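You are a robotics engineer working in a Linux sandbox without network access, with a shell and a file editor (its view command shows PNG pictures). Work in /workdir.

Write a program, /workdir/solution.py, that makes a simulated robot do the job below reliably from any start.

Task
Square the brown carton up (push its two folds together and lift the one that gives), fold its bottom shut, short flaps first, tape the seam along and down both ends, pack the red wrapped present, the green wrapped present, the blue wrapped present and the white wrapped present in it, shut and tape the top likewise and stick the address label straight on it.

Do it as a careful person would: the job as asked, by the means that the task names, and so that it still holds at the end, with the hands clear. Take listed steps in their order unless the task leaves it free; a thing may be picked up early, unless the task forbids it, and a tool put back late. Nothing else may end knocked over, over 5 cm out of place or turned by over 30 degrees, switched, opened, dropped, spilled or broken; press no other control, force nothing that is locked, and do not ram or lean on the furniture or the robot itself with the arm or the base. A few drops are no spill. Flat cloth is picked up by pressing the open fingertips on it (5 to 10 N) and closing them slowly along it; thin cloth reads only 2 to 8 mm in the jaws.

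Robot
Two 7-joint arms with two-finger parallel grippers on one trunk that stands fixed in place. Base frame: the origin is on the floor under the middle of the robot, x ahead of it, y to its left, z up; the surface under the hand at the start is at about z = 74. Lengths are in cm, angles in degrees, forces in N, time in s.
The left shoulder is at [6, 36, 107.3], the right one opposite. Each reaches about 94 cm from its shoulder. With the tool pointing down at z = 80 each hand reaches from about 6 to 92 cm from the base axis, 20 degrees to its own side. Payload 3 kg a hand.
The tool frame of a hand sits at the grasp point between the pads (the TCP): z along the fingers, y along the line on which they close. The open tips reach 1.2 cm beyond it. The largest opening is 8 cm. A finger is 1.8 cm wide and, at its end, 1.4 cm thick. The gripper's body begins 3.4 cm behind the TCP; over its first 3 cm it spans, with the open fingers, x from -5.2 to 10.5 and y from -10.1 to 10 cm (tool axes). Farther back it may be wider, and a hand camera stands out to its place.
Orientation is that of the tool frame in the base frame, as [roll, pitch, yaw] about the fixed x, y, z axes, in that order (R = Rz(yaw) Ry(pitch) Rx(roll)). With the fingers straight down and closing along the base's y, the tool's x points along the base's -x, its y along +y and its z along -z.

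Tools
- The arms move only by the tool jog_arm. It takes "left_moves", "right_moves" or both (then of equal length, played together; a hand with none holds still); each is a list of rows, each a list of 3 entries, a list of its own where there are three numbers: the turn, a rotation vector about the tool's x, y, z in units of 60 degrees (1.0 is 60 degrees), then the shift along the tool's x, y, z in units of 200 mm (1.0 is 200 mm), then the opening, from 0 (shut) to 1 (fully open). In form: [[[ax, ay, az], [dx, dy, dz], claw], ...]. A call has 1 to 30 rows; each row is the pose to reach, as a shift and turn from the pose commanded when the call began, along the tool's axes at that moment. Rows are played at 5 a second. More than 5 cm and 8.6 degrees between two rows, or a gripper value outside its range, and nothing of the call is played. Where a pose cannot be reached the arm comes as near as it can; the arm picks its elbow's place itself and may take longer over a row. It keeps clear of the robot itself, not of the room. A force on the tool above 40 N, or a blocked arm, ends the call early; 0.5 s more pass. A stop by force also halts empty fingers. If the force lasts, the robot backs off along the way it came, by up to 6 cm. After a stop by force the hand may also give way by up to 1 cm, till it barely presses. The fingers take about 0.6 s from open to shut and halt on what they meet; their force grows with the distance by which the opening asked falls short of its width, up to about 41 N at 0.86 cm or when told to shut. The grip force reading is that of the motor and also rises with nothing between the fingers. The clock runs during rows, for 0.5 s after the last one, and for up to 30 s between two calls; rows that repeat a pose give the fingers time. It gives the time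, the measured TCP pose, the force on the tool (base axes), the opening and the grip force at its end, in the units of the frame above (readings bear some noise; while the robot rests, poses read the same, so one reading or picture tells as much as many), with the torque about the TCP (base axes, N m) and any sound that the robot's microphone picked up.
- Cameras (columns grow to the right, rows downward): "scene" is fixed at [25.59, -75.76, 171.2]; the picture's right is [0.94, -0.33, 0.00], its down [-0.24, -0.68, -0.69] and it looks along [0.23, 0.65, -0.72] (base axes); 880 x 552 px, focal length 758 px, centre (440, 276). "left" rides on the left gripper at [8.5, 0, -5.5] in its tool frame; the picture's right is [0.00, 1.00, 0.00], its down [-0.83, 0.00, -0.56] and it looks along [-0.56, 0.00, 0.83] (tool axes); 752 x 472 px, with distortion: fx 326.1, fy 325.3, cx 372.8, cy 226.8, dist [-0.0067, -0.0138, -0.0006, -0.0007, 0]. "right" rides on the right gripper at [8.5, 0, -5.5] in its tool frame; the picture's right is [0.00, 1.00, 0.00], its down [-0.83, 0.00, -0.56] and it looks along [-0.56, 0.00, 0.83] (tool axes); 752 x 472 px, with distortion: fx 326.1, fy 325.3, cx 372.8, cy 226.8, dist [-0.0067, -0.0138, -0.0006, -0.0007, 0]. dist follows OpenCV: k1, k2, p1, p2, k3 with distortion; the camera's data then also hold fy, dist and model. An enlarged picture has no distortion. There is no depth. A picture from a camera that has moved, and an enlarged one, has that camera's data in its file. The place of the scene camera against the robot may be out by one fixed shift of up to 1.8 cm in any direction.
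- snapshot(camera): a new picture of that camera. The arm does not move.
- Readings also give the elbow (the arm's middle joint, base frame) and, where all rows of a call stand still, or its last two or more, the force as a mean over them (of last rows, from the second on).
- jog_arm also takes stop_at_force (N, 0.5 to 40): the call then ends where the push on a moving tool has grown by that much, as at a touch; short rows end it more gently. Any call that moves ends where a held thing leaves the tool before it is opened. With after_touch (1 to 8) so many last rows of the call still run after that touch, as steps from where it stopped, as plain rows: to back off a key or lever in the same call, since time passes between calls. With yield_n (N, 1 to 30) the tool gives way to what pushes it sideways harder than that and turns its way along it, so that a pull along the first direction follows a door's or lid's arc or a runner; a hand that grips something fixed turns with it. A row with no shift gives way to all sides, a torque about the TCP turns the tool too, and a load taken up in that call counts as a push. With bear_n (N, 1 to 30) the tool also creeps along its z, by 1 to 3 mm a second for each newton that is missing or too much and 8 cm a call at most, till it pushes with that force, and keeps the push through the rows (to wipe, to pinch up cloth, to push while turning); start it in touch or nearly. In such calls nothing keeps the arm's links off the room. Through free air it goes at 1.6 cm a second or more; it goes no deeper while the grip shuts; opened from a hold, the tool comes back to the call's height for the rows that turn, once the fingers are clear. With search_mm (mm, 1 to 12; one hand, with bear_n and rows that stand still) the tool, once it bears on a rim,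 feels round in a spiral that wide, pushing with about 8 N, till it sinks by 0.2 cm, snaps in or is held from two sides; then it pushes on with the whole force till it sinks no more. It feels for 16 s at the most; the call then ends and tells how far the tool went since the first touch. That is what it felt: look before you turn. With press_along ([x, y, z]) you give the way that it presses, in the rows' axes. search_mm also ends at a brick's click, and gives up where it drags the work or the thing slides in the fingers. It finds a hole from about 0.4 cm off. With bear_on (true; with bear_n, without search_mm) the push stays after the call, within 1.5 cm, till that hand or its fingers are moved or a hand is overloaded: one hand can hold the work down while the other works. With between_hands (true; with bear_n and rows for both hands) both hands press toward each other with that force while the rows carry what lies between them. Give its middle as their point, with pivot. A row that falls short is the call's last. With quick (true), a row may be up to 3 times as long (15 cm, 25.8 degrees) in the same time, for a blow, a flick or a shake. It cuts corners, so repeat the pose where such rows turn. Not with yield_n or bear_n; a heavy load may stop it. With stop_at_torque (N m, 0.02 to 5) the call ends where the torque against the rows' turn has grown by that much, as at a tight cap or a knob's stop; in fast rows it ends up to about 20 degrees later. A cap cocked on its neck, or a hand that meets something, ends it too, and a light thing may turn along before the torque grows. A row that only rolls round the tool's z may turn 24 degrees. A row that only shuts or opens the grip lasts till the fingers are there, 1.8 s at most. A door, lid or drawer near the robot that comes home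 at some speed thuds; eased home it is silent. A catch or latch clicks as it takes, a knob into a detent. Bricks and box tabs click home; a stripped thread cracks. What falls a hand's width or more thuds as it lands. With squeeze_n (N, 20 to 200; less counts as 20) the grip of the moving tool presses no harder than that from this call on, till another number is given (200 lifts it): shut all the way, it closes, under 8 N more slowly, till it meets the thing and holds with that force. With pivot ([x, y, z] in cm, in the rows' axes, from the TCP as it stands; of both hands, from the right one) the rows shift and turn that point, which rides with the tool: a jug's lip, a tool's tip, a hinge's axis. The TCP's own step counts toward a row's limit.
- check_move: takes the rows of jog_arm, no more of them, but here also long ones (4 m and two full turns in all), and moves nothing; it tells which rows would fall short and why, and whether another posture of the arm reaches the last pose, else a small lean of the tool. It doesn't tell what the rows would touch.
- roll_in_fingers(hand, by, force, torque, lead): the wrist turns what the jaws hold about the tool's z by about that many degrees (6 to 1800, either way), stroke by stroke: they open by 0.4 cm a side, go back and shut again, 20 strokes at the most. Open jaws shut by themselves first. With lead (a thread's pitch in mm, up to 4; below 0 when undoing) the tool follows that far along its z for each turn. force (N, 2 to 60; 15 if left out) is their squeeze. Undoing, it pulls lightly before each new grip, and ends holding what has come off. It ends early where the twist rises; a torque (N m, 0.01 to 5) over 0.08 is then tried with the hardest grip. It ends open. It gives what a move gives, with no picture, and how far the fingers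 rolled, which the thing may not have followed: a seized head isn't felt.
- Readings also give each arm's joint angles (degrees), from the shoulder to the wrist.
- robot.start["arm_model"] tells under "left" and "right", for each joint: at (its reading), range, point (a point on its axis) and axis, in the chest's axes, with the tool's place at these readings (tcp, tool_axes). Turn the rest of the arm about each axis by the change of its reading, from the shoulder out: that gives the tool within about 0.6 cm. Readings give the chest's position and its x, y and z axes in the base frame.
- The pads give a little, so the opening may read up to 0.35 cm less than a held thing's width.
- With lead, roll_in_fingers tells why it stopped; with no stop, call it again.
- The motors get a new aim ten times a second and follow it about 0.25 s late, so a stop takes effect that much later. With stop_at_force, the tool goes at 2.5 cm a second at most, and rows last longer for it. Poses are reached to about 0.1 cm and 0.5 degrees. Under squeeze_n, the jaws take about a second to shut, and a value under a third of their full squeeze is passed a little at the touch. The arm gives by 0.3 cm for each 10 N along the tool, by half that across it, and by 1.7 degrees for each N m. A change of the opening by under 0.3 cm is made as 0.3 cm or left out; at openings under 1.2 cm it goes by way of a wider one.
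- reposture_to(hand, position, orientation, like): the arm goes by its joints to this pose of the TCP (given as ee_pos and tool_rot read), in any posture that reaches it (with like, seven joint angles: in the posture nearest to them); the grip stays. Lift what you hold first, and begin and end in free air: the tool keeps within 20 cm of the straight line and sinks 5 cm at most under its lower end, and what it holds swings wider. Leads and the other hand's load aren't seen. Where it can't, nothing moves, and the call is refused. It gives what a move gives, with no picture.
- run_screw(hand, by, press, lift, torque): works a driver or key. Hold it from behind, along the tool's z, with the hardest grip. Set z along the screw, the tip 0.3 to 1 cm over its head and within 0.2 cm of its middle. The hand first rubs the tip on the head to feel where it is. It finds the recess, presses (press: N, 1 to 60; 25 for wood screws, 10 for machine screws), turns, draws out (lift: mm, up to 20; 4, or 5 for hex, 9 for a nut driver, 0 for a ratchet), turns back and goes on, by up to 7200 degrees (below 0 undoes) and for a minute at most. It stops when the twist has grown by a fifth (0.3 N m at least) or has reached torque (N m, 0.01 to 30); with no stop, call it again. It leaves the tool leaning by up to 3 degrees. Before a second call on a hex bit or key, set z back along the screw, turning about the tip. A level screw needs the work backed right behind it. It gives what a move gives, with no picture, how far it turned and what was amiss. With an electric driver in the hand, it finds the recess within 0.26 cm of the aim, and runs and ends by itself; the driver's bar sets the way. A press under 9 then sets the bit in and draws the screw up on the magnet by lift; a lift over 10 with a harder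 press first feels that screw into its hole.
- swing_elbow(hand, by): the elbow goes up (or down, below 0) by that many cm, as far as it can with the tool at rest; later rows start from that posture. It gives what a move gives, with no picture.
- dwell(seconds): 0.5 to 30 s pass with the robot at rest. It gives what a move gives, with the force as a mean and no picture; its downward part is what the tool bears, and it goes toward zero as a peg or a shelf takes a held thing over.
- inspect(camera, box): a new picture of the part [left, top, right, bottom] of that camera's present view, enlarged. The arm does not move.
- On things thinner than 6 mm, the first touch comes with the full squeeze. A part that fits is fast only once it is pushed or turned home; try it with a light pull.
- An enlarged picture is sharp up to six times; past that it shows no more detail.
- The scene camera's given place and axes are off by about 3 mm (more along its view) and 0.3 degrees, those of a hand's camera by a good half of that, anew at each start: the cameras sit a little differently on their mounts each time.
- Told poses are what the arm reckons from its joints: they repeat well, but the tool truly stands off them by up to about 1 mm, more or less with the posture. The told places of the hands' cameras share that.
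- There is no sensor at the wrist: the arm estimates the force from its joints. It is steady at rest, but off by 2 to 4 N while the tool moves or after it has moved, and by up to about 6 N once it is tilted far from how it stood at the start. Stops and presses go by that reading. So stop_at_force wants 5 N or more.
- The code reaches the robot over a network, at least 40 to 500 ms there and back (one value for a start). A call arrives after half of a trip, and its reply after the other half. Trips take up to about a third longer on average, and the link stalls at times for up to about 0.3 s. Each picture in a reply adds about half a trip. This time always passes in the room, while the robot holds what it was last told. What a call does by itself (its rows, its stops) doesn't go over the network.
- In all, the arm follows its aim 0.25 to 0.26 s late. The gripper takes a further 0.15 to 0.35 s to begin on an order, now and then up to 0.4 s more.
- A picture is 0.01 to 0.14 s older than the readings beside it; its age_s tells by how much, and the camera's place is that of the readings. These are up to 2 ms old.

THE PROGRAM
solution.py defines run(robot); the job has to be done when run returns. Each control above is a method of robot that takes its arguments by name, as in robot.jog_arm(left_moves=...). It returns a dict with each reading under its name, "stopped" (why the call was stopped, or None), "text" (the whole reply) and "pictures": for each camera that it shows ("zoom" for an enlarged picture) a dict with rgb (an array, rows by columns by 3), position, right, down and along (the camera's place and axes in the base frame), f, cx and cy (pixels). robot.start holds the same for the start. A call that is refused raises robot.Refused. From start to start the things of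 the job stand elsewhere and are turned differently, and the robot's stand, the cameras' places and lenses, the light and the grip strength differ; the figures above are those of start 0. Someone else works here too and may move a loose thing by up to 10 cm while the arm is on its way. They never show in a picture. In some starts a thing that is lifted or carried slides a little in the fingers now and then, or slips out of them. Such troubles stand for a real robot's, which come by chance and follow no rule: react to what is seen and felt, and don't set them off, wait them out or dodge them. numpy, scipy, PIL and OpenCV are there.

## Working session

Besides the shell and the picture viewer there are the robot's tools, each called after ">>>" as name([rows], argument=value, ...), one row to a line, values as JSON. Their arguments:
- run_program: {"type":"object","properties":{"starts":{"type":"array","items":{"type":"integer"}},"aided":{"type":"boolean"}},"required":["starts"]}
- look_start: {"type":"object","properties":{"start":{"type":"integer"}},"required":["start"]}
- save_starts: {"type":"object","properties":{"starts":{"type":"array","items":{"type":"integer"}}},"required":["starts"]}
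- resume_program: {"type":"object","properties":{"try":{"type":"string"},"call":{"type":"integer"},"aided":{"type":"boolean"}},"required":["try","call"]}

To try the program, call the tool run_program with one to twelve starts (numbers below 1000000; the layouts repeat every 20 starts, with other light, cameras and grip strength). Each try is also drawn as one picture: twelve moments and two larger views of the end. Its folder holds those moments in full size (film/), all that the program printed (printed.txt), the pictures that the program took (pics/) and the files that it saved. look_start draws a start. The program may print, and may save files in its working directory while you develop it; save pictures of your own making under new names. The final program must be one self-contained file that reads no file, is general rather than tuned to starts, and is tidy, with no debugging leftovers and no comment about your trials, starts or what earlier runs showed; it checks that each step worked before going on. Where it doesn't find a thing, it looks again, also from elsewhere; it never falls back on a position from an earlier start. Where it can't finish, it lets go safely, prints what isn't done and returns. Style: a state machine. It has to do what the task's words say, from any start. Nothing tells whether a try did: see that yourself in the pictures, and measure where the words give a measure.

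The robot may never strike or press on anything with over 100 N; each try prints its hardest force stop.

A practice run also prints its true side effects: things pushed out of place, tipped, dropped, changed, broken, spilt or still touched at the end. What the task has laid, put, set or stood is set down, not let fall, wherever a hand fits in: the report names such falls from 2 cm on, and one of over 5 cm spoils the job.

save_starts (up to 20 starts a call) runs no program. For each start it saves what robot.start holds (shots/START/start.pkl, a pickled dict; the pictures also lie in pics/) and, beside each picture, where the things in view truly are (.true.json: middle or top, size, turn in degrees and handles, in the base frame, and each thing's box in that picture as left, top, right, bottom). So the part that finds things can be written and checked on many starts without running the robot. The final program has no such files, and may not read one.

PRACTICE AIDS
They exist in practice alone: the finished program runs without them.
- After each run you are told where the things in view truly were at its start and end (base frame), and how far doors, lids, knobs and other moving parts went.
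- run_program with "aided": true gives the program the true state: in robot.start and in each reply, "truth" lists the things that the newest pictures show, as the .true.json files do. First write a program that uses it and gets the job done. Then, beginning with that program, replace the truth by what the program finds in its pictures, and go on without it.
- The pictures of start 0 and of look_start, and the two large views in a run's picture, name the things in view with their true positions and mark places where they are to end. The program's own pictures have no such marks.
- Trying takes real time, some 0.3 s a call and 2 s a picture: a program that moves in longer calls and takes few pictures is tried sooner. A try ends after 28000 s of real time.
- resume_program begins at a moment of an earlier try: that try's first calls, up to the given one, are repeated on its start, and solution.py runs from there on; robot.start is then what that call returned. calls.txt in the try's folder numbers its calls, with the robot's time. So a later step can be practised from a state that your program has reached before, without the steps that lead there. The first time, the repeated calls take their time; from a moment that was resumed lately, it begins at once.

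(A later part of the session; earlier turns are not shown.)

```bash
cd /workdir; sed -n 283,583p src/p8*.py
```

```text
        arms.move_both(frame, on_long_edge, [(angle, 0.3, 55) for angle in (80, 70, 60, 50, 40)] + [(35, 3, 45)],
                       step=1)
        self.measure(Carton(frame, 2, (47, 47), (85, 85)))
        expect(min(self.carton.long.values()) > 26, 'the long flaps did not fold')
        return self.next_state()

    def hold_flaps_shut(self):
        arms, frame = self.arms, self.carton.frame
        first = np.clip(min(self.carton.long.values()) - 12, 15, 35)
        arms.travel(self.clear_height(), left=frame @ on_long_flaps(first, 5),
                    right=frame @ Pose([2, -20, 20], down(90), 8))
        arms.turn_right_shoulder()
        arms.move(left=frame @ on_long_flaps(first, 1.5), step=2)
        arms.move(left=frame @ [*map(on_long_flaps, sweep(first, 90)), on_long_flaps(90, -0.4)])
        shut = best_carton([arms.look(RIGHT, self.clutter())], [Carton(frame, 2, (90, 90), (90, 90))])
        expect(shut and min(shut.long.values()) > 75, 'the long flaps are not shut')
        self.carton = shut
        self.done.add(f'fold the {self.end}')
        return self.take_gun

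    def grip_gun(self, grip, squeeze):
        arms, grip = self.arms, grip.jaws(6)
        arms.move(right=grip @ Pose(-5.5 * Z, opening=6), step=2.5)
        expect(not arms.move(right=grip @ Pose(-0.5 * Z, opening=6), step=0.5, stop_at_force=10),
               'the hand met the tape gun too early')
        arms.move(right=grip, step=0.3)
        expect(1.8 < arms.grip(RIGHT, 0, squeeze_n=squeeze) < 2.6, 'the tape gun was missed')

    def take_gun(self):
        arms, scene = self.arms, self.scene
        expect(scene.gun, 'the tape gun is lost')
        for _ in range(3):
            arms.travel(self.clear_height() + 2, right=scene.gun @ Pose([-5, -1.8, 16], down(0), 8))
            believed, scene.gun = scene.gun, find_gun([arms.look(RIGHT)])
            expect(scene.gun, 'the tape gun is not where it was')
            scene.gun_home = scene.gun_home if self.gun_grip else scene.gun
            if scene.gun.gap(believed)[0] < 2:
                break
        gun, scene.gun, self.gun_grip = scene.gun, None, GUN_GRIP
        expect(not scene.crowding(cloud(hand_at(gun @ GUN_GRIP)), self.carton, 0.5), 'the tape gun is hemmed in')
        self.grip_gun(gun @ GUN_GRIP, 200)
        arms.move(right=[gun @ gun_raised(share) @ GUN_GRIP for share in np.linspace(0, 1, 11)])
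        return self.tape

    def see_fallen_gun(self):
        """The gun's pose, and the views that it was found in."""
        arms = self.arms
        for which in range(len(SURVEYS)):
            views = self.overview(which)
            for view in views:
                view.hide(self.clutter())
            red = find_red(views)
            if red is None:
                continue
            views = []
            for yaw in (70, 0, -70):
                arms.travel(self.clear_height(), left=overlook(1, vec(50, 25, 0), TABLE + 38),
                            right=within_reach(RIGHT, overlook(-1, red, TABLE + 38, yaw)))
                views.append(arms.look(RIGHT, self.clutter()))
            gun = find_fallen_gun(views)
            if gun:
                return gun, views
        raise Trouble('the tape gun was not found')

    def fetch_gun(self):
        """One step toward having the fallen gun lie at its place again, the right way up."""
        scene, home = self.scene, self.scene.gun_home
        gun, views = self.see_fallen_gun()
        lying = level(*gun.p[:2], gun.yaw, GUN_Z)
        upright, (shift, turn) = gun.R[2, 2] > 0.95 and gun.p[2] < GUN_Z + 2, lying.gap(home)
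        if upright and shift < 12 and turn < 45 and scene.risk([lying @ GUN_GRIP.jaws(6)], self.carton) < 1:
            scene.gun = lying
            return self.look_again
        grips = [(lean, twist) for lean in range(-225, 46, 15) for twist in (0, 180)]
        grip = scene.safest(grips, lambda *grip: [gun @ on_gun_tail(*grip, back) for back in (0, 8)], self.carton)
        if grip and not (upright and turn < 35):
            self.lay_gun_back(gun, views, *grip)
        else:
            self.pull_gun(gun)
        raise Trouble('the tape gun had to be moved')

    def come_over(self, pose):
        """Take the right hand slowly to a pose in free air, turning its wrist the way that stays within its range."""
        arms, above = self.arms, self.clear_height() + 6
        halfway = down(20 + wrap(facing(pose) - 40) / 2)
        arms.move(right=[within_reach(RIGHT, Pose([*pose.p[:2], above], R, pose.opening)) for R in (halfway, pose.R)])
        expect(not arms.move(right=pose, step=0.5, stop_at_force=15), 'the hand met something above the tape gun')

    def pull_gun(self, gun):
        """Press on its roll and draw it along."""
        arms, way = self.arms, self.scene.pull_for(gun, self.carton)

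        def poses(yaw, lean):
            return [on_gun_roll(gun, yaw, lean).moved(shift) for shift in (0 * Z, 8 * Z, way)]
        option = self.scene.safest([(yaw, lean) for lean in (0, 15, 30, 45) for yaw in (0, 30, -30, 60, -60, 90, -90)],
                                   poses, self.carton)
        expect(option, 'the tape gun is out of reach')
        touch = poses(*option)[0]
        self.come_over(touch.up(3))
        expect(arms.move(right=touch.up(-2), step=0.2, stop_at_force=7), 'the tape gun was missed')
        pressing = {'bear_n': 15, 'press_along': (-Z @ touch.R).tolist()}
        arms.move(right=[arms.aim[RIGHT]] * 4 + [arms.aim[RIGHT].moved(way)], step=0.7, **pressing)

    def lay_gun_back(self, gun, views, lean, twist):
        """Lift it by its handle's end, swing it to hang hub forward, and lay it down at its place."""
        arms, home, grip = self.arms, self.scene.gun_home, gun @ on_gun_tail(lean, twist)
        self.come_over(gun @ on_gun_tail(lean, twist, 8))
        gun = find_fallen_gun(views + [arms.look(RIGHT, self.clutter())], gun) or gun
        self.grip_gun(gun @ on_gun_tail(lean, twist), 20)
        goal = level(max(home.p[0], 55), home.p[1], -15 if twist else home.yaw, GUN_Z)
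        way = [gun.p + share * (goal.p - gun.p) for share in np.linspace(0, 1, 5)]
        over_carton = min(np.hypot(*(point - self.carton.frame.p)[:2]) for point in way) < 24
        height = (self.carton.frame.p[2] if over_carton else TABLE) + 32
        hung = [within_reach(RIGHT, Pose([*point[:2], height], down(yaw), 0))
                for point, yaw in zip(way, np.linspace(40 + wrap(facing(grip) - 40), goal.yaw + twist, 5))]
        arms.move(right=hung[0], step=1.5)
        arms.move(right=hung[1:], step=2.5)
        arms.move(right=[goal @ Pose([-3, -1.77, 29], lay_by_tail(0, lean, twist).R, 0) for lean in (0, 32, -32)],
                  step=2.5, turn=6)
        arms.move(right=[goal @ lay_by_tail(slope, np.interp(slope, (45, 90), (-32, 0)), twist)
                         for slope in (0, *sweep(0, 80))], step=2.5)
        arms.move(right=goal @ lay_by_tail(90, 0, twist), step=0.5, stop_at_force=10)
        arms.grip(RIGHT, 6)
        above = self.clear_height() + 6
        arms.travel(above, right=within_reach(RIGHT, Pose([*goal.p[:2], above], down(twist / 2), 8)))

    def gun_at(self, x, rise, tilt, y=0, twist=0):
        """The right hand's pose for a station of the gun, twisted against the handle by so many degrees."""
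        grip = Pose(self.gun_grip.p, rot(Z, twist) @ self.gun_grip.R, 0)
        return self.carton.frame @ gun_on_lid(x, rise, tilt, y) @ grip

    def roll_on_wall(self, end, tilt, first, last):
        """The jaws give under the gun's leverage, so with the roller on the wall a twist of the hand sets its push.

        The roll rips audibly for each 2 cm or so of tape that sticks; the count is returned."""
        arms, x = self.arms, end * (HALF_LENGTH + SKIN + 0.9)
        twist = np.interp(arms.squeeze[RIGHT], (20, 34), (11, 3)) + 2 * (end < 0)
        arms.sounds.clear()
        for extra in (0, 4):
            arms.move(right=[self.gun_at(x, first, tilt), self.gun_at(x, first, tilt, twist=-end * (twist + extra)),
                             self.gun_at(x, last, tilt, twist=-end * (twist + extra + 2))], step=0.45, turn=2)
            arms.move(right=self.gun_at(x, last, tilt), turn=3)
            if arms.sounds.count('rip') >= 2:
                break
        expect('rip' in arms.sounds, 'the tape did not stick to the wall')
        return arms.sounds.count('rip')

    def roll_onto_lid(self, opening):
        """The handle slides in the jaws, so the lid is felt for; pried jaws tell of a roller caught behind the edge."""
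        arms = self.arms
        arms.move(right=[self.gun_at(12.6, 0.4, 0), self.gun_at(12.4, 2.6, 0)], step=0.6)
        for rise in np.arange(2.6, 5.5, 0.7):
            caught = arms.move(right=self.gun_at(10, rise, 0), step=0.5, stop_at_force=12)
            if not caught and arms.pose[RIGHT].opening < opening + 0.08:
                break
        expect(arms.move(right=self.gun_at(10, -0.3, 0), step=0.25, stop_at_force=8), 'the roller missed the lid')
        slide = (arms.aim[RIGHT].p - self.gun_at(10, 1.15, 0).p)[2]
        self.gun_grip = self.gun_grip.moved(-slide * X)

    def roll_on_lid(self, stations, weight):
        """Keep the roller's push at about 9 N."""
        for x, tilt in stations:
            self.arms.move(right=self.gun_at(x, 0.8, tilt), step=0.7)
            excess = np.clip(self.arms.force[RIGHT][2] - weight - 9, -9, 30)
            self.gun_grip = self.gun_grip.moved(-excess / 30 * X)

    def carry_gun(self, *frames):
        """Low over the table, from where it is through these frames."""
        frames = [self.arms.aim[RIGHT] @ self.gun_grip.inv(), *frames]
        way = [frame for pair in zip(frames, frames[1:]) for frame in gun_way(*pair)[1:]]
        self.arms.move(right=[frame @ self.gun_grip for frame in way], step=2.5)

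    def tape(self):
        try:
            self.run_tape()
        except Trouble as trouble:
            if not isinstance(trouble, Slip):
                self.put_gun_back()
            raise
        self.put_gun_back()
        return self.check_taped

    def run_tape(self):
        """Up the far wall, along the seam and down the near wall; tilting the gun back then cuts the tape."""
        arms, frame, gun = self.arms, self.carton.frame, self.gun_at
        self.carry_gun((arms.aim[RIGHT] @ GUN_GRIP.inv()).up(2.5), frame @ gun_on_lid(14, -6, 0, GUN_BESIDE_WALL))
        arms.move(right=[gun(14, -6, 0), gun(13.2, -6, 0)], step=2)
        weight, opening = arms.force[RIGHT][2], arms.pose[RIGHT].opening
        rips = self.roll_on_wall(1, 0, -6, -0.5)
        self.roll_onto_lid(opening)
        arms.move(left=frame @ on_long_flaps(90, -0.4))
        self.roll_on_lid(((10, 0), (8, 0), (4, 0)), weight)
        expect(arms.pose[RIGHT].opening < opening + 0.3, 'the roller is caught')
        arms.move(left=[frame @ on_long_flaps(90, 1.5), frame @ on_long_flaps(90, 3).moved(6 * Y)], step=1)
        arms.move(left=[frame @ on_long_flaps(90, 7).moved(14 * Y), frame @ hold_beside_tape(10).moved(8 * Y)])
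        self.roll_on_lid(((1, 5), (-2, 10), (-6, 20), (-9, 28)), weight)
        arms.move(left=frame @ [hold_beside_tape(6), hold_beside_tape(1)], step=2.5)
        arms.move(left=frame @ hold_beside_tape(-0.7), step=0.3)
        with arms.carrying():
            arms.move(right=[gun(-10.6, 0.8, 32), gun(-11.5, 1.8, 40), gun(-13.2, 1.2, 55), gun(-13.2, -1.8, 66)],
                      step=0.7)
        self.rips = min(rips, self.roll_on_wall(-1, 66, -2, -5.8))
        for tilt in range(46, 20, -4):
            arms.move(right=gun(-12.2, -5.8, tilt), turn=3)
            if 'snap' in arms.sounds or np.linalg.norm(arms.force[RIGHT] - weight * Z) > 8:
                break
        arms.move(right=[gun(-15, -5, tilt), gun(-15, -5, 20, -6), gun(-15, -4, 10, GUN_BESIDE_WALL)], step=1.5)

    def put_gun_back(self):
        """Sideways off the carton, then down on its nose and flat."""
        arms, frame, home = self.arms, self.carton.frame, self.scene.gun_home
        gun = arms.aim[RIGHT] @ self.gun_grip.inv()
        aside = vec(0, min(GUN_BESIDE_WALL - 2 - (frame.inv() @ gun @ GUN_ROLLER)[1], 0), 1)
        self.carry_gun(gun.moved(frame.R @ aside), home @ gun_raised(1).up(2.5))
        arms.move(right=[home @ gun_raised(share).up(0.3) @ self.gun_grip for share in np.linspace(1, 0, 11)], step=1.2,
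                  left=arms.aim[LEFT].at_height(self.clear_height()))
        arms.move(right=home.up(-0.5) @ self.gun_grip, step=0.3, stop_at_force=9)
        arms.grip(RIGHT, 6)
        self.scene.gun = home

    def check_taped(self):
        self.measure(self.carton)
        rips, self.rips = self.rips, 0
        expect(min(self.carton.long.values()) > 75, 'the tape does not hold the flaps')
        expect(taped_share(self.views, self.carton.frame) > 0.9, 'the tape does not cover the seam')
        expect(rips > 1 or self.setbacks['check_taped'] > 1, 'the tape does not reach far down both ends')
        self.done.add(f'tape the {self.end}')
        return self.next_state()

    def turn_over(self):
        """Squeeze the long walls between both hands' fingertips and roll the carton end over end."""
        arms, axis = self.arms, self.carton.frame.at_height(0)

        def squeeze(*stations, **options):
            return arms.move_both(axis, squeeze_wall, stations, **options)
        arms.travel(self.clear_height(), **{hand: axis @ squeeze_wall(sign, FLIP_GRIP_Z + 14, 0, 4)
                                            for hand, sign in SIGN.items()})
        squeeze((FLIP_GRIP_Z + 5, 0, 1.5), step=2.5)
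        expect(not squeeze((FLIP_GRIP_Z, 0, 1.5), step=0.5, stop_at_force=10), 'a hand met something beside the carton')
        squeeze((FLIP_GRIP_Z, 0, -0.8), step=0.4)
        swing = np.clip(44 - left_wrist_bend(arms.aim[LEFT]), 0, 14)
        with arms.carrying():
            squeeze((FLIP_Z, 0, -0.8), step=1.5)
            squeeze(*((FLIP_Z, turn, -0.8, -swing * sin(turn)) for turn in sweep(0, 180, step=6)))
            squeeze((FLIP_END_Z + 1.5, 180, -0.8), step=1.2)
        squeeze((FLIP_END_Z - 0.1, 180, -0.8), step=0.3)
        squeeze((FLIP_END_Z, 180, 1.5), step=0.5)
        squeeze((FLIP_END_Z + 6, 180, 2), (FLIP_END_Z + 22, 180, 6), (FLIP_END_Z + 22, 90, 6))
        self.measure(Carton(axis.at_height(ON_BOTTOM), -2), self.carton)
        expect(self.end == 'top', 'the carton was not turned over')
        return self.next_state()

    def open_long_flaps(self):
        """Bend the long flaps far out, so that they stay clear of the hand's camera."""
        arms, frame = self.arms, self.carton.frame
        arms.travel(self.clear_height(), **{hand: frame @ at_long(sign, 2, 11, 15) for hand, sign in SIGN.items()})
        arms.move_both(frame, at_long, [(2, 5.5, 15)], step=2)
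        arms.move_both(frame, push_long_out, [0, *sweep(0, -125, step=6)])
        arms.move_both(frame, push_long_out, [-100, -75, -50], step=1.5)
        self.measure(Carton(frame, self.carton.shear, (-64, -64)))
        expect(max(self.carton.long.values()) < -45, 'the long flaps did not stay open')
        return self.next_state()

    def clearest(self, name, options):
        """Of these lists of left hand poses, the one with the most room that does not strain the arm."""
        others = copy(self.scene)
        others.presents = {key: present for key, present in self.scene.presents.items() if key != name}

        def cost(poses):
            points = cloud([solid for pose in poses for solid in hand_at(pose)])
            blocked = sum(poses[0].gap(pose)[0] < 1 and poses[0].gap(pose)[1] < 30 for pose in self.blocked)
            return others.crowding(points, self.carton, 1) + arm_strain(poses[0]) + blocked
        return min(options, key=lambda poses: cost(poses) + (poses[0].opening > 7) / 10)

    def next_stack(self):
        return int(len(self.stacks[1]) < len(self.stacks[0]))

    def stowage(self, stack):
        return STOWAGE[bool(self.stacks[stack])][stack]

    def stowed(self, stack, height):
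        """The left hand's pose with a present of this height on that stack."""
        lean, _, across = self.stowage(stack)
        z = FLOOR + height + (sum(self.stacks[stack]) - 0.2 if self.stacks[stack] else 0)
        return self.carton.frame.at_height(TABLE) @ Pose([0, across, z], leaning(-90, lean), 0)

    def grasp_for(self, name):
        (frame, size), (lean, offset, _) = self.scene.presents[name], self.stowage(self.next_stack())
        grasps = []
        for turn in range(0, 360, 90):
            length, width = abs(rot(Z, turn) @ size)[:2]
            along = np.clip(offset, 1.2 - length / 2, length / 2 - 1.2)
            grasp = Pose([-along, 0, size[2] - 0.6], leaning(0, lean), min(width + 1.6, 8))
            grasps.append([frame @ level(0, 0, turn, 0) @ grasp])
        return self.clearest(name, grasps)[0]

    def see_presents(self, views, wanted):
        """Bring the presents' places up to date; how far the wanted one was from where it was believed."""
        presents, before = self.scene.presents, self.scene.presents[wanted]
        presents[wanted] = None
        for name in self.unpacked():
```

```bash
cd /workdir; cat src/p5*.py src/p6*.py
```

```text
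# ---------------------------------------------------------------- hand poses

TIP = vec(0, 0, 1.2)
TIP_EDGE = vec(0.9, 0, 1.2)
CAMERA = Pose([8.5, 0, -5.5], np.column_stack([(0, 1, 0), (-0.8268, 0, -0.5625), (-0.5625, 0, 0.8268)]))
WRIST = vec(0, 0, -21)
SIGN = {LEFT: 1, RIGHT: -1}
SHOULDER = {LEFT: vec(6, 36, 107.3), RIGHT: vec(6, -36, 107.3)}
EASY_REACH = (36, 73)


def tool(point, R, opening=None, offset=TIP):
    """The hand pose that puts its fingertips (or another point of it) there."""
    return Pose(np.asarray(point, float) - R @ offset, R, opening)


def facing(pose):
    """The yaw of a hand that points about down."""
    return bearing(-pose.R[:, 0])


def leaning(yaw, lean):
    """Like down(yaw), with the hand leaning away from its camera."""
    return down(yaw) @ rot(Y, lean)


def aim_camera(position, target, up):
    along = unit(np.subtract(target, position))
    downward = unit(along * (up @ along) - up)
    return Pose(position, np.column_stack([np.cross(downward, along), downward, along])) @ CAMERA.inv()


def within_reach(hand, pose, reach=EASY_REACH):
    """The pose, shifted on the level if it is too far from the shoulder or too near to it."""
    offset = pose @ WRIST - SHOULDER[hand]
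    distance = np.hypot(*offset[:2])
    wanted = np.clip(distance, *np.sqrt(np.maximum(np.square(reach) - offset[2] ** 2, 0)))
    return pose.moved(vec(*offset[:2], 0) * (wanted / distance - 1))


def aloft(pose):
    """The left hand at carrying height above this pose, but not so near its shoulder that the elbow swings back."""
    return within_reach(LEFT, pose.at_height(TABLE + 25), (43, np.inf))


def left_wrist_bend(pose):
    """Seen from above, how far the fingers point to the right of the left arm's line; near 0 the wrist locks."""
    return wrap(bearing(pose @ WRIST - SHOULDER[LEFT]) - bearing(pose.R[:, 2]))


def overlook(sign, centre, z, yaw=65):
    """Fingers down beside the centre, on the left (+1) or right, the camera looking across it."""
    return Pose([*(centre[:2] - 13 * heading(-sign * yaw)[:2]), z], down(-sign * yaw), 8)


# In the flat carton's frame; sign +1 is the fold beside the short panel, the one that gives.

FLAT_HALF, FLAT_CREASE = 18.5, vec(3.5, 0, 0.35)
FOLD_CONTACT = vec(-0.9, 0, 0.5)


def beside_fold(sign, gap, z=1.4):
    return Pose([-sign * (FLAT_HALF + 0.9 + gap), 0, z], down(90 - 90 * sign), 4)


def fold_lifted(angle, preload):
    return beside_fold(1, -preload).moved(22 * vec(1 - cos(angle), 0, sin(angle)))


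def folds_opened(sign, corner, roll, tilt):
    """At a fold while the tube, opened to this corner angle, rolls on its lower crease."""
    if sign > 0:
        point = vec(-22 * cos(corner - roll) - 0.5, 0, 22 * sin(corner - roll))
        lean = rot(X, -0.25 * tilt) @ rot(Y, -0.83 * tilt)  # askew, or the left wrist would come straight
    else:
        point, lean = vec(15 * cos(roll) + 0.1, 0, 15 * sin(roll) + 0.5), rot(Y, tilt)
    return tool(FLAT_CREASE + point, lean @ down(90 - 90 * sign), 4, FOLD_CONTACT)


def at_lying_flap(out, rise, pitch=62, opening=5):
    """In a frame on the crease of the lying tube's upper bottom flap, x into the tube."""
    return Pose([-out, 0, rise], rot(Y, -pitch) @ down(-90), opening)


# In the standing carton's frame.

def against_flap(angle, radius, tilt, half_width, face):
    """(inward, up) from the crease of a fingertip that touches a flap's outer (+1) or inner (-1) face."""
    normal, corner = vec(cos(angle), -sin(angle)), half_width * vec(cos(tilt), sin(tilt))
    on_flap = radius * vec(sin(angle), cos(angle)) - (face + 1) * SKIN * normal
    return on_flap - face * corner * np.clip(3 * normal @ corner, -1, 1)


def at_short(end, y, inward, z):
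    """Shut fingers over a short flap."""
    return tool([end * (11 - inward), y, z], rot(Y, 35 * end) @ down(-90), 0)


def push_short(end, y, angle):
    return at_short(end, y, *against_flap(angle, np.interp(angle, (90, 128), (4.5, 4)), 35, 1.4, 1))


def at_long(side, inward, z, tilt):
    return tool([0, side * (7.5 - inward), z + LONG_CREASE], rot(X, -side * tilt) @ down(-90 * side), 0)


def push_long_in(side, angle):
    radius, tilt = np.interp(angle, (-20, 0, 50, 90), (7, 6.5, 6.5, 5)), np.interp(angle, (30, 90), (35, 50))
    return at_long(side, *against_flap(angle, radius, tilt, 0.9, 1), tilt)


def push_long_out(side, angle):
    return at_long(side, *against_flap(angle, 6, 10, 0.9, -1), 10)


def on_long_flap(angle, radius):
    """(distance from the seam, height) of a point on a long flap's outer face."""
    return (HALF_WIDTH - radius * sin(angle) + SKIN * cos(angle),
            LONG_CREASE + radius * cos(angle) + SKIN * sin(angle))


def pinch_right_flap(angle):
    return Pose([0, -HALF_WIDTH + 5.5 * sin(angle), 5.9], down(0), 4)


def press_short_flaps(x, z, lean):
    """One finger on each short flap, close to the left long flap."""
    return tool([x, 4.4 + z * sin(lean), z], rot(X, -lean) @ down(-90), 8)


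def on_long_edge(side, angle, rise=-0.5, tilt=None):
    """Shut fingertips on a long flap's free edge: pushing its face instead would tip the carton over."""
    tilt = tilt or np.interp(angle, (0, 40, 66, 90), (20, 35, 45, 55))
    tilt = min(tilt, 38) if side > 0 else tilt  # more would bend the left wrist to its stop
    (y, z), slope = on_long_flap(angle, FLAP - 0.9), max(tilt, 90 - angle)
    return tool([-3.3 * side, side * (y - 0.9 * cos(slope)), z + 0.9 * sin(slope) + rise],
                rot(X, -side * tilt) @ down(-90 * side), 0)


def on_long_flaps(angle, rise=0):
    """At the near end, one finger on each long flap."""
    y, z = on_long_flap(angle, 5.3)
    return tool([-7, 0, z + rise], rot(Y, -15) @ down(0), min(2 * y, 8), TIP_EDGE)


def hold_beside_tape(rise):
    return tool([5, 4.5, LID + rise], rot(X, -25) @ down(-90), 5, TIP_EDGE)


GUN_GRIP = Pose([-4.1, -1.77, 0], leaning(0, 8), 0)
GUN_BESIDE_WALL = -(HALF_WIDTH + SKIN + 4)


def gun_raised(share):
    """In the frame in which the gun lies: raised about its nose and rolled, so that it does not sag in the jaws."""
    R, nose = rot(Y, 20 * share) @ rot(X, 55 * share), GUN_ROLLER - 2.9 * Z
    return tool(nose + np.hypot(*R[:2, 2]) * Z, R, offset=nose)


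def gun_way(first, last):
    """The gun's frames from one to the other, with its roller on a straight line."""
    roller = Pose(GUN_ROLLER)
    return [(first @ roller).toward(last @ roller, share) @ roller.inv() for share in np.linspace(0, 1, 7)]


def gun_on_lid(x, rise, tilt, y=0):
    """The gun's frame with its roller's axis at x on the seam, the handle tilted toward -x."""
    return tool([x, y, LID + rise], rot(Y, -tilt) @ np.column_stack([-Z, X, -Y]), offset=GUN_ROLLER)


def on_gun_roll(gun, yaw, lean):
    """Shut fingertips on top of the roll of a gun that lies flat, leans or stands on its rim."""
    top = min(2.6 / max(abs(gun.R[2, 2]), 0.1), 5.4 / max(np.hypot(*gun.R[:2, 2]), 0.1))
    hub = gun @ (GUN_HUB.mean(0) * (1, 1, 0))
    return tool(hub + top * Z, rot(np.cross(hub - SHOULDER[RIGHT], Z), lean) @ down(yaw), 0)


def on_gun_tail(lean, twist, back=0):
    """In the gun's frame: at the end of its handle, where the gun can swing between the pads."""
    return tool([-13.2, -1.77, 0], leaning(0, lean) @ rot(Z, twist), 6, (0.4 + back) * Z)


def lay_by_tail(slope, lean, twist):
    """In the frame in which the gun is to lie: its nose is on the table and its handle this far from upright."""
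    rise = 29.6 * cos(slope) + 3.1 * sin(slope) - 2.9
    return Pose([15.4 - 28.6 * sin(slope), -1.77, rise], leaning(0, lean) @ rot(Z, twist), 0)


FLIP_GRIP_Z, FLIP_Z, FLIP_END_Z = TABLE + 11.2, TABLE + 18.5, TABLE + 6.7


def squeeze_wall(side, z, turn, gap, yaw=0):
    """Open fingertips on a long wall of a carton turned about its cross axis; z counts from the frame."""
    tilt, carton = 15 * cos(turn), Pose([0, 0, z], rot(Z, yaw) @ rot(Y, turn))
    point = [0, side * (HALF_WIDTH + SKIN + gap + 0.9 * abs(sin(tilt))), 0]
    return carton @ tool(point, rot(X, -side * (90 - tilt)) @ down(-90 * side), 8)


def tip_label(skew, angle):
    """Holding the label's near end while the rest, standing on its far end, is tipped to this angle."""
    bend = [5.2 - 7.6 * cos(angle), 3.6, LID + 7.6 * sin(angle)]
    held = tool(bend, rot(Y, np.interp(angle, (0, 57), (-20, skew / 5 - 50))) @ down(-90), 0, TIP + 2.4 * Z)
    return held @ tool(TIP, rot(Y, skew), 0)


def under_label(skew, inward, rise, opening):
    """In the label's frame, with the lower finger's tip this far past its free end, the hand skewed to the left."""
    return tool([LABEL[0, 0] + inward, 0, rise], rot(Y, -50) @ leaning(-90, skew), opening, TIP - opening / 2 * Y)


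# ---------------------------------------------------------------- room to work in

WALL = box((0, 120), (0, 50), (0, 100))
LEAFLET = box((0, 15), (-21, 21), (0, 28.2))


def cloud(solids):
    """Points about 1.5 cm apart on the lines between each solid's corners, as far as they are low enough to hit."""
    points = []
    for solid in solids:
        first, second = np.triu_indices(len(solid))
        shares = np.linspace(0, 1, 7)[:, None, None]
        points.append((solid[first] * shares + solid[second] * (1 - shares)).reshape(-1, 3))
    points = np.concatenate(points)
    rim = np.concatenate(solids)
    points = np.vstack([rim, points[np.unique(np.floor(points / 2.5), axis=0, return_index=True)[1]]])
    return points[points[:, 2] < TABLE + 30]


def clearances(points, things):
    """Distance of the points from each (frame, solid), below 0 inside it."""
    distances = []
    for frame, solid in things:
        local = frame.inv() @ points
        beyond = np.maximum(solid.min(0) - local, local - solid.max(0))
        if solid is GUN_ROLL:
            beyond = np.c_[np.hypot(*(local - solid.mean(0))[:, :2].T) - 5.4, beyond[:, 2]]
        distances.append((np.linalg.norm(np.maximum(beyond, 0), axis=1) + np.minimum(beyond.max(1), 0)).min())
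    return np.array(distances)


def room_beside(carton, grasp):
    """How far a hand that comes down to this pose stays from the carton."""
    return clearances(cloud(hand_at(grasp) + hand_at(grasp.up(4))), carton.parts()).min()


def arm_strain(pose):
    """Small while the left wrist is well within its range and away from its shoulder."""
    turn, reach = wrap(facing(pose) + 55), np.linalg.norm(pose @ WRIST - SHOULDER[LEFT])
    return (turn / 130) ** 8 + abs(turn) / 1000 + max(35 - reach, 0) / 25


class Scene:
    """Where the things around the carton are."""

    def __init__(self):
        self.edge = self.right_end = self.left_end = None
        self.leaflet = self.gun = self.gun_home = self.label = self.feeder = self.board = None
        self.presents = {}

    def small_things(self):
        things = [(self.feeder, FEEDER), (self.label, UNDER_LABEL), (self.board, BOARD)]
        things += [(self.gun, part) for part in (GUN_HANDLE, GUN_ROLL, GUN_NOSE)]
        things += [(present.frame, present_solid(present.size)) for present in self.presents.values() if present]
        return [(frame, solid) for frame, solid in things if frame is not None]

    def obstacles(self):
        things = self.small_things() + [(level(0, self.left_end, 0), WALL)]
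        if self.leaflet:
            things.append((self.leaflet @ Pose([0, 0, 0], rot(Y, LEAFLET_LEAN)), LEAFLET))
        return things

    def crowding(self, points, carton=None, room=2.5):
        things = self.obstacles() + (carton.parts() if carton else [])
        return np.sum(np.maximum(room - clearances(points, things), 0) ** 2)

    def best_place(self, poses, solids, yaws, wish, lacks=lambda frame: ()):
        """(x, y, yaw) of a level frame in which these (hand, pose) pairs and solids have room and easy reach."""
        points = cloud(solids + [solid for _, pose in poses for solid in hand_at(pose)])
        wrists = np.array([pose @ WRIST for _, pose in poses])
        shoulders = np.array([SHOULDER[hand] for hand, _ in poses])

        def comfort(p):
            frame = level(*p, 0)
            reach = np.linalg.norm(frame @ wrists - shoulders, axis=1)
            from_other = np.hypot(*(frame @ wrists - shoulders * (1, -1, 1))[:, :2].T)
            excess = vec((EASY_REACH[0] - reach.min()) / 5, 30 - reach.min(), (reach.max() - EASY_REACH[1]) / 3,
                         26 - from_other.min(), self.edge + 15 - p[0], yaws[0] - p[2], p[2] - yaws[1], *lacks(frame))
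            detour = np.sum(((p - wish) / (30, 30, 60)) ** 2)
            return -self.crowding(frame @ points) - np.sum(np.maximum(excess, 0) ** 2) - detour
        starts = [start for yaw in np.linspace(*yaws, 4) for start in sorted(
            box(self.edge + np.arange(15, 30, 4), wish[1] + np.arange(-16, 17, 4), (yaw,)), key=comfort)[-2:]]
        return max((climb(comfort, start, (2, 2, 4), 3) for start in starts), key=lambda result: result[1])[0]

    def place_for_squaring(self, flat):
        table = level(0, 0, 0)
        poses = [(hand, table @ beside_fold(sign, 1)) for hand, sign in SIGN.items()]
        poses.append((LEFT, level(-1, -5, 90, TABLE + 14) @ at_lying_flap(12, 0)))
        return level(*self.best_place(poses, [table @ FLAT], (-95, -72), vec(*flat.p[:2], -85)))

    def risk(self, poses, carton):
        """Under 1 if the right arm has room and reach for these poses."""
        solids, excess = [], []
        for pose in poses:
            wrist, hand = pose @ WRIST, hand_at(pose)
            reach, elbow = np.linalg.norm(wrist - SHOULDER[RIGHT]), (wrist + SHOULDER[RIGHT]) / 2 + 6 * Z
            solids += hand + [np.vstack([end + 5 * CORNERS for end in (wrist, elbow)])]
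            excess += [3 * (TABLE + 0.3 - np.concatenate(hand)[:, 2].min()), (33 - reach) / 2, reach - 76,
                       (abs(wrap(facing(pose) - 40)) - 130) / 5, 20 * (0.6 + pose.R[2, 2])]
        return self.crowding(cloud(solids), carton, 1.2) + np.sum(np.maximum(excess, 0) ** 2)

    def safest(self, options, poses_of, carton):
        """The option with the most upright hand among those that are safe, None if there is none."""
        options = sorted(options, key=lambda option: poses_of(*option)[0].R[2, 2])
        return next((option for option in options if self.risk(poses_of(*option), carton) < 1), None)

    def pull_for(self, gun, carton):
        """How to shift a fallen gun: off its rim, out from behind the carton, or toward its place."""
        away, solids = -carton.frame.R[:, 1], gun_solids(gun)
        if abs(gun.R[2, 2]) < 0.5:
            side = -8 * unit(gun.R[:, 2] * (1, 1, 0))
            return min((side, -side), key=lambda way: self.crowding(cloud(solids) + way, carton, 1) - way @ side / 50)
        beside = min((np.concatenate(solids) - carton.frame.p) @ away)
        if beside < 10:
            return away * (14 - beside)
        way = (self.gun_home.p - gun.p) * (1, 1, 0)
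        way += away * max(18 - beside - way @ away, 0)
        return way * min(1, 15 / np.linalg.norm(way))

    def place_on_board(self, yaw, grip, size, carton):
        """The frame with the most room for a present that the left hand holds at this pose within it."""
        def cost(place):
            solids = hand_at(place @ grip) + [place @ present_solid(size)]
            return self.crowding(cloud(solids), carton, 3) + arm_strain(place @ grip)
        return min((level(*(self.board @ point)[:2], yaw + turn, TABLE + BOARD[-1, 2])
                    for point in box((-5.5, 0, 5.5), (-4.5, 0, 4.5), (0,)) for turn in (0, -45, 45)), key=cost)

    def way_to_slide(self, flat, goal):
        """Frames of the flat carton on a way that bends round what it would meet."""
        outline = cloud([FLAT])

        def way(bend):
            return [flat.toward(goal, share).moved(vec(*bend, 0) * sin(180 * share))
                    for share in np.linspace(0, 1, 13)[1:]]
        bend, _ = climb(lambda b: -sum(self.crowding(frame @ outline) for frame in way(b)) - b @ b / 4,
                        (0, 0), (2, 2), 2)
        return way(bend)

    def place_for_taping(self, z, wish):
        """For the bottom, with the carton on its flaps, there must also be room to turn it over."""
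        frame = level(0, 0, 0, z)
        guns = frame @ [gun_on_lid(*station) for station in (
            (14, -6, 0, GUN_BESIDE_WALL), (14, -6, 0), (12.4, 2.8, 0), (-13.2, -1.8, 66), (-13.2, 1.2, 55),
            (-12, -5, 66), (-15, -5, 30), (-15, -4, 10, GUN_BESIDE_WALL))]
        poses = [(RIGHT, gun @ GUN_GRIP) for gun in guns]
        solids = [solid for gun in guns for solid in gun_solids(gun)] + [drum(0, 0, 14, (TABLE, TABLE + 8))]
        if z == ON_FLAPS:
            poses += [(hand, squeeze_wall(sign, height, turn, 1.5)) for hand, sign in SIGN.items()
                      for height, turn in ((FLIP_GRIP_Z, 0), (FLIP_END_Z, 180))]
            solids.append(box((-11, 11), (-15.5, 15.5), (TABLE + 6, TABLE + 10)))

        to_gun = unit((self.gun_home @ GUN_GRIP @ WRIST - SHOULDER[RIGHT]) * (1, 1, 0))

        def lacks(place):
            """Room for the gun's handle beside the right shoulder, and for the right arm beside the left wrist."""
            handle, wrist = place @ guns[3] @ GUN_TAIL, place @ frame @ on_long_flaps(90) @ WRIST
            return (2 * ((12.5 if z == ON_FLAPS else 9.5) - np.hypot(*(handle - SHOULDER[RIGHT])[:2])),
                    20 - np.cross(to_gun, wrist - SHOULDER[RIGHT])[2])
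        return level(*self.best_place(poses, solids, (0, 21 if z == ON_FLAPS else 28), vec(*wish[:2], 15), lacks), z)
```

```bash
cd /workdir; cat runs/081_start311/printed.txt; ls runs/081_start311/pics | tail -40 | grep png | tr '\n' ' '; ls runs/081_start311 runs/081_start311/film
```

```text
stand_up: the flat carton was not found
tape: stopped in row 5 (right hand): the held thing left the tool
fetch_gun: the tape gun is out of reach
fetch_gun: the tape gun is out of reach
fetch_gun: the tape gun is out of reach
fetch_gun: the tape gun is out of reach
fetch_gun: the tape gun is out of reach
fetch_gun: the tape gun is out of reach
fetch_gun: the tape gun is out of reach
fetch_gun: the tape gun is out of reach
turn_over: stopped in row 14 (right hand): the force on the tool passed its limit at 45 N (the readings are from after the stop)
Traceback (most recent call last):
  File "solution.py", line 2095, in run
    job.run(job.survey)
    ~~~~~~~^^^^^^^^^^^^
  File "solution.py", line 2084, in run
    state = state()
  File "solution.py", line 1902, in pack
    if not self.reach_for(name):
           ~~~~~~~~~~~~~~^^^^^^
  File "solution.py", line 1836, in reach_for
    error = self.see_presents([arms.look(LEFT)], name)
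  File "solution.py", line 1819, in see_presents
    presents[name] = next(filter(None, found), presents[name])
                     ~~~~^^^^^^^^^^^^^^^^^^^^^^^^^^^^^^^^^^^^^
  File "solution.py", line 1818, in <genexpr>
    found = (find_present(view, name, self.scene.board, self.taken()) for view in views)
                                                        ~~~~~~~~~~^^
  File "solution.py", line 1339, in taken
    solids += gun_solids(scene.gun) + [scene.feeder @ FEEDER, scene.label @ LABEL]
              ~~~~~~~~~~^^^^^^^^^^^
  File "solution.py", line 408, in gun_solids
    return [frame @ part for part in (GUN_HANDLE, GUN_ROLL, GUN_NOSE)]
            ~~~~~~^~~~~~
ValueError: matmul: Input operand 0 does not have enough dimensions (has 0, gufunc core with signature (n?,k),(k,m?)->(n?,m?) requires 1)
414_right.png 421_right.png 427_left.png 428_right.png 432_right.png 439_right.png 446_right.png 455_left.png 456_right.png 458_left.png 459_right.png 478_left.png 479_right.png 481_left.png 482_right.png 502_left.png 503_right.png 512_left.png 513_right.png 518_left.png runs/081_start311:
calls.txt
film
film.png
pics
printed.txt
solution.py

runs/081_start311/film:
00_0s.png
01_25s.png
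02_61s.png
03_85s.png
04_125s.png
05_159s.png
06_222s.png
07_281s.png
08_389s.png
09_480s.png
10_628s.png
11_679s.png
```

```bash
cd /workdir; ls runs/081_start311/pics | grep png | tr '\n' ' '; sed -n 1,400p runs/081_start311/calls.txt | awk 'NR>=160 && NR<=232' | cut -c1-200
```

```text
000_left.png 000_right.png 000_scene.png 002_left.png 003_right.png 008_left.png 009_right.png 022_left.png 023_right.png 028_left.png 029_right.png 041_left.png 042_right.png 047_left.png 048_right.png 065_left.png 066_right.png 070_left.png 071_right.png 074_left.png 075_right.png 079_left.png 080_right.png 085_left.png 086_right.png 102_left.png 103_right.png 116_left.png 117_right.png 131_left.png 132_right.png 144_left.png 145_right.png 167_left.png 168_right.png 175_right.png 177_right.png 222_left.png 223_right.png 227_right.png 241_right.png 255_right.png 261_left.png 262_right.png 267_right.png 281_right.png 295_right.png 301_left.png 302_right.png 306_right.png 314_right.png 321_right.png 326_left.png 327_right.png 332_right.png 339_right.png 346_right.png 352_left.png 353_right.png 357_right.png 364_right.png 371_right.png 377_left.png 378_right.png 382_right.png 389_right.png 396_right.png 402_left.png 403_right.png 407_right.png 414_right.png 421_right.png 427_left.png 428_right.png 432_right.png 439_right.png 446_right.png 455_left.png 456_right.png 458_left.png 459_right.png 478_left.png 479_right.png 481_left.png 482_right.png 502_left.png 503_right.png 512_left.png 513_right.png 518_left.png 160 271.8 s jog_arm
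161 273.0 s jog_arm
162 274.7 s jog_arm
163 277.1 s jog_arm
164 280.8 s jog_arm
165 282.7 s jog_arm
166 284.7 s jog_arm
167 287.4 s jog_arm
168 289.6 s jog_arm
169 291.4 s jog_arm
170 293.1 s jog_arm
171 299.5 s jog_arm
172 303.2 s jog_arm
173 304.4 s jog_arm
174 306.5 s jog_arm
175 307.5 s jog_arm
176 308.4 s jog_arm
177 309.4 s jog_arm
178 310.4 s jog_arm
179 313.5 s jog_arm
180 315.4 s jog_arm
181 318.3 s jog_arm
182 319.5 s jog_arm
183 322.2 s jog_arm
184 324.1 s jog_arm
185 325.0 s jog_arm
186 325.1 s snapshot
187 325.2 s snapshot
188 327.2 s jog_arm
189 328.6 s jog_arm
190 330.3 s jog_arm
191 330.3 s snapshot
192 331.3 s swing_elbow
193 332.2 s jog_arm
194 333.1 s swing_elbow
195 334.1 s jog_arm
196 335.0 s swing_elbow
197 335.9 s jog_arm
198 336.9 s swing_elbow
199 337.8 s jog_arm
200 338.7 s swing_elbow
201 339.6 s jog_arm
202 340.5 s swing_elbow
203 341.3 s jog_arm
204 341.3 s snapshot
205 342.2 s swing_elbow
206 343.2 s jog_arm
207 344.1 s swing_elbow
208 345.0 s jog_arm
209 345.9 s swing_elbow
210 346.8 s jog_arm
211 347.7 s swing_elbow
212 348.6 s jog_arm
213 349.5 s swing_elbow
214 350.4 s jog_arm
215 351.3 s swing_elbow
216 352.0 s jog_arm
217 352.1 s snapshot
218 357.2 s swing_elbow
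219 359.0 s jog_arm
220 360.1 s jog_arm
221 361.4 s jog_arm
222 363.6 s jog_arm
223 363.6 s snapshot
224 363.8 s snapshot
225 365.7 s jog_arm
226 367.2 s jog_arm
227 368.1 s swing_elbow
228 368.8 s jog_arm
229 368.9 s snapshot
230 369.8 s swing_elbow
231 370.8 s jog_arm
232 371.6 s swing_elbow
```

```bash
cd /workdir; cat src/p7*.py; sed -n 1,400p src/p3*.py | grep -n "GUN_" | head -40
```

```text
# ---------------------------------------------------------------- the robot

class Trouble(Exception):
    """A step did not work."""


class Slip(Trouble):
    """What a hand carried has left it."""


class Arms:
    """Moves the hands through poses in the base frame and keeps their readings."""

    def __init__(self, robot):
        self.robot, self.sounds, self.table_colour, self.wall = robot, [], {}, np.inf
        self.read(robot.start)
        self.aim, self.trail, self.stopped = dict(self.pose), [], set()

    def read(self, reply):
        self.sounds += str(reply.get('heard') or '').replace(',', ' ').split()
        if 'left_ee_pos' in reply:
            self.pose = {hand: Pose(reply[f'{hand}_ee_pos'],
                                    Rotation.from_euler('xyz', reply[f'{hand}_tool_rot'], degrees=True).as_matrix(),
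                                    reply[f'{hand}_opening']) for hand in HANDS}
            self.force = {hand: np.array(reply[f'{hand}_force']) for hand in HANDS}
            self.squeeze = {hand: reply[f'{hand}_grasp_force'] for hand in HANDS}
            self.joints = {hand: np.array(reply[f'{hand}_joint angles']) for hand in HANDS}
            self.elbow = np.array(reply['left_elbow'])

    def call(self, tool_name, **arguments):
        try:
            reply = getattr(self.robot, tool_name)(**arguments)
        except self.robot.Refused as refusal:
            raise Trouble(f'{tool_name} was refused: {refusal}')
        self.read(reply)
        return reply

    def rows(self, paths, step, turn):
        """The hands' paths in step with each other, cut into rows of at most step cm and turn degrees."""
        rows = [dict(self.aim)]
        for index in range(max(map(len, paths.values()))):
            start = rows[-1]
            goal = {**start, **{hand: path[min(index, len(path) - 1)] for hand, path in paths.items()}}
            count = int(np.ceil(max(max(np.divide(start[hand].gap(goal[hand]), (step, turn))) for hand in paths)
                                - 1e-6)) or 1
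            rows += [{hand: start[hand].toward(goal[hand], share) for hand in HANDS}
                     for share in np.arange(1, count + 1) / count]
        return rows[1:]

    def move(self, left=None, right=None, step=3.5, turn=8, **options):
        """Go through these poses; True if stop_at_force ended the move at a touch."""
        paths = {hand: path if isinstance(path, list) else [path]
                 for hand, path in zip(HANDS, (left, right)) if path is not None}
        rows = self.rows(paths, step, turn)
        for part in np.array_split(rows, -(-len(rows) // 30)):
            moves = {f'{hand}_moves': [self.jog_row(hand, row[hand]) for row in part] for hand in paths}
            reply = self.call('jog_arm', **moves, **options)
            problem = reply['stopped'] or next((key for key in reply if 'out of reach' in key), None)
            passed = [self.aim, *part]
            if not problem:
                self.trail += passed[:-1]
                self.aim = dict(part[-1])
                continue
            nearest = np.argmin([sum(row[hand].gap(self.pose[hand])[0] for hand in paths) for row in passed])
            self.trail += passed[:nearest]
            self.stopped.update(HANDS)
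            self.aim = {hand: self.pose[hand].jaws(passed[nearest][hand].opening) for hand in HANDS}
            if 'as much as was asked' in problem:
                return True
            raise (Slip if 'left the tool' in problem else Trouble)(problem.split(';')[0])
        return False

    def jog_row(self, hand, pose):
        change = self.aim[hand].inv() @ pose
        return [(rotvec(change.R) / 60).tolist(), (change.p / 20).tolist(), float(np.clip(pose.opening / 8, 0, 1))]

    def move_both(self, frame, pose_of, stations, **options):
        """Mirrored moves: pose_of(sign, *station) in the frame, for each station in turn."""
        return self.move(**{hand: [frame @ pose_of(sign, *np.atleast_1d(station)) for station in stations]
                            for hand, sign in SIGN.items()}, **options)

    def travel(self, above, **goals):
        """Up to this height, across, and down to the goals in free air, where an aim lost in a stop is set right.

        The nearer the left elbow is to the wall, the shorter the stretches after which it may be lifted off it."""
        rows = self.rows({hand: [self.aim[hand].up(max(above - self.aim[hand].p[2], 0)),
                                 goal.up(max(above - goal.p[2], 0)), goal] for hand, goal in goals.items()}, 3.5, 8)
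        while rows:
            room = self.wall - self.elbow[1] if LEFT in goals else np.inf
            if room < 15:
                self.call('swing_elbow', hand=LEFT, by=8)
            count = int(np.clip((room - 12) / 1.6, 2, 30))
            self.move(**{hand: [row[hand] for row in rows[:count]] for hand in goals})
            del rows[:count]
        for hand in self.stopped & set(goals):
            self.aim[hand] = self.pose[hand].jaws(goals[hand].opening)
        self.stopped -= set(goals)

    @contextmanager
    def carrying(self):
        """Should a move fail in here, what the hands still hold is taken back the way it came."""
        self.trail = []
        try:
            yield
        except Trouble as trouble:
            if self.trail and not isinstance(trouble, Slip):
                self.move(**{hand: [row[hand] for row in self.trail[::-1]] for hand in HANDS}, stop_at_force=25)
            raise

    def withdraw(self, hand, height):
        """Open the fingers if they hold something, feel back along them and rise to this height."""
        aim, width = self.aim[hand], self.pose[hand].opening
        if aim.p[2] < height - 1:
            if aim.opening < width - 0.1:
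                self.grip(hand, width + 1.5)
            self.move(**{hand: self.aim[hand].moved(-6 * aim.R[:, 2])}, stop_at_force=15)
            self.move(**{hand: self.aim[hand].up(max(height - self.aim[hand].p[2], 0))}, step=1.5)

    def grip(self, hand, opening, **options):
        """The opening that the fingers come to."""
        self.move(**{hand: self.aim[hand].jaws(opening)}, **options)
        return self.pose[hand].opening

    def reposture(self, hand, like):
        aim = self.aim[hand]
        self.call('reposture_to', hand=hand, position=aim.p.tolist(), like=[float(angle) for angle in like],
                  orientation=Rotation.from_matrix(aim.R).as_euler('xyz', degrees=True).tolist())

    def unwind(self):
        """With the fingers down in free air: bring arms that have wound themselves up back to elbow up."""
        for hand, sign in SIGN.items():
            third = 10 + 10 * sign
            if abs(self.joints[hand][2] - third) > 25 or abs(self.joints[hand][4]) > 60:
                self.reposture(hand, (0, 10, third, 115, 0, 55, sign * facing(self.aim[hand]) + 20))

    def turn_right_shoulder(self):
        """In free air: turn the shoulder's housing away from where the tape gun's handle will pass."""
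        for _ in range(3):
            excess = self.joints[RIGHT][2] + 26
            if excess > 10:
                self.reposture(RIGHT, self.joints[RIGHT] + excess * vec(1, 0, -1, 0, 0, 0, 0))

    def look(self, hand, hidden=()):
        other = LEFT if hand == RIGHT else RIGHT
        picture = self.call('snapshot', camera=hand)['pictures'][hand]
        view = View(picture, hand_at(self.pose[hand])[:3] + hand_at(self.pose[other]) + list(hidden))
        if hand not in self.table_colour:
            self.table_colour[hand] = view.table_colour()
        view.balance(self.table_colour[hand])
        return view
13:GUN_Z = TABLE + 2.9
14:GUN_HUB = drum(3.6, 0.87, 3.63, (2.45,))
15:GUN_HANDLE = box((-15.3, -2.4), (-2.87, -0.69), (-1.55, 1.55))
16:GUN_ROLL = drum(3.6, 0.87, 5.4, (-2.9, 2.6))
17:GUN_NOSE = box((7.5, 15.4), (-6.4, -1.5), (-2.9, 2.6))
18:GUN_PLATE = np.array([(x, y, -2.75) for x, y in ((-3.6, -2.9), (-3.6, 2.45), (6.5, 2.35), (15, -4.9), (14.3, -6))])
19:GUN_ROLLER, GUN_TAIL = vec(14.15, -5.15, 0), vec(-15.3, -1.77, 0)
109:    return [frame @ part for part in (GUN_HANDLE, GUN_ROLL, GUN_NOSE)]
114:    pattern = [(-0.5, drum(3.6, 0.87, 5.4, (0,))), (1, GUN_HUB), (1, GUN_HANDLE)]
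115:    place, score = spot(plan_view(views, red_plastic, GUN_Z + 2), pattern, range(0, 360, 6))
116:    place, match = fit(views, red_plastic, lambda p: [level(*p, GUN_Z) @ part for part in (GUN_HUB, GUN_HANDLE)],
118:    return level(*place, GUN_Z) if score > 0.4 and match > 0.6 else None
148:            parts = [(GUN_ROLL, 2), (GUN_HUB * (1, 1, np.sign(eye[2])), 1)]
149:            parts.insert(2 if eye[0] < -2 else 0, (GUN_HANDLE, 1))
150:            parts.insert(0 if eye[2] > 0 else 3, (GUN_PLATE, 0))
```

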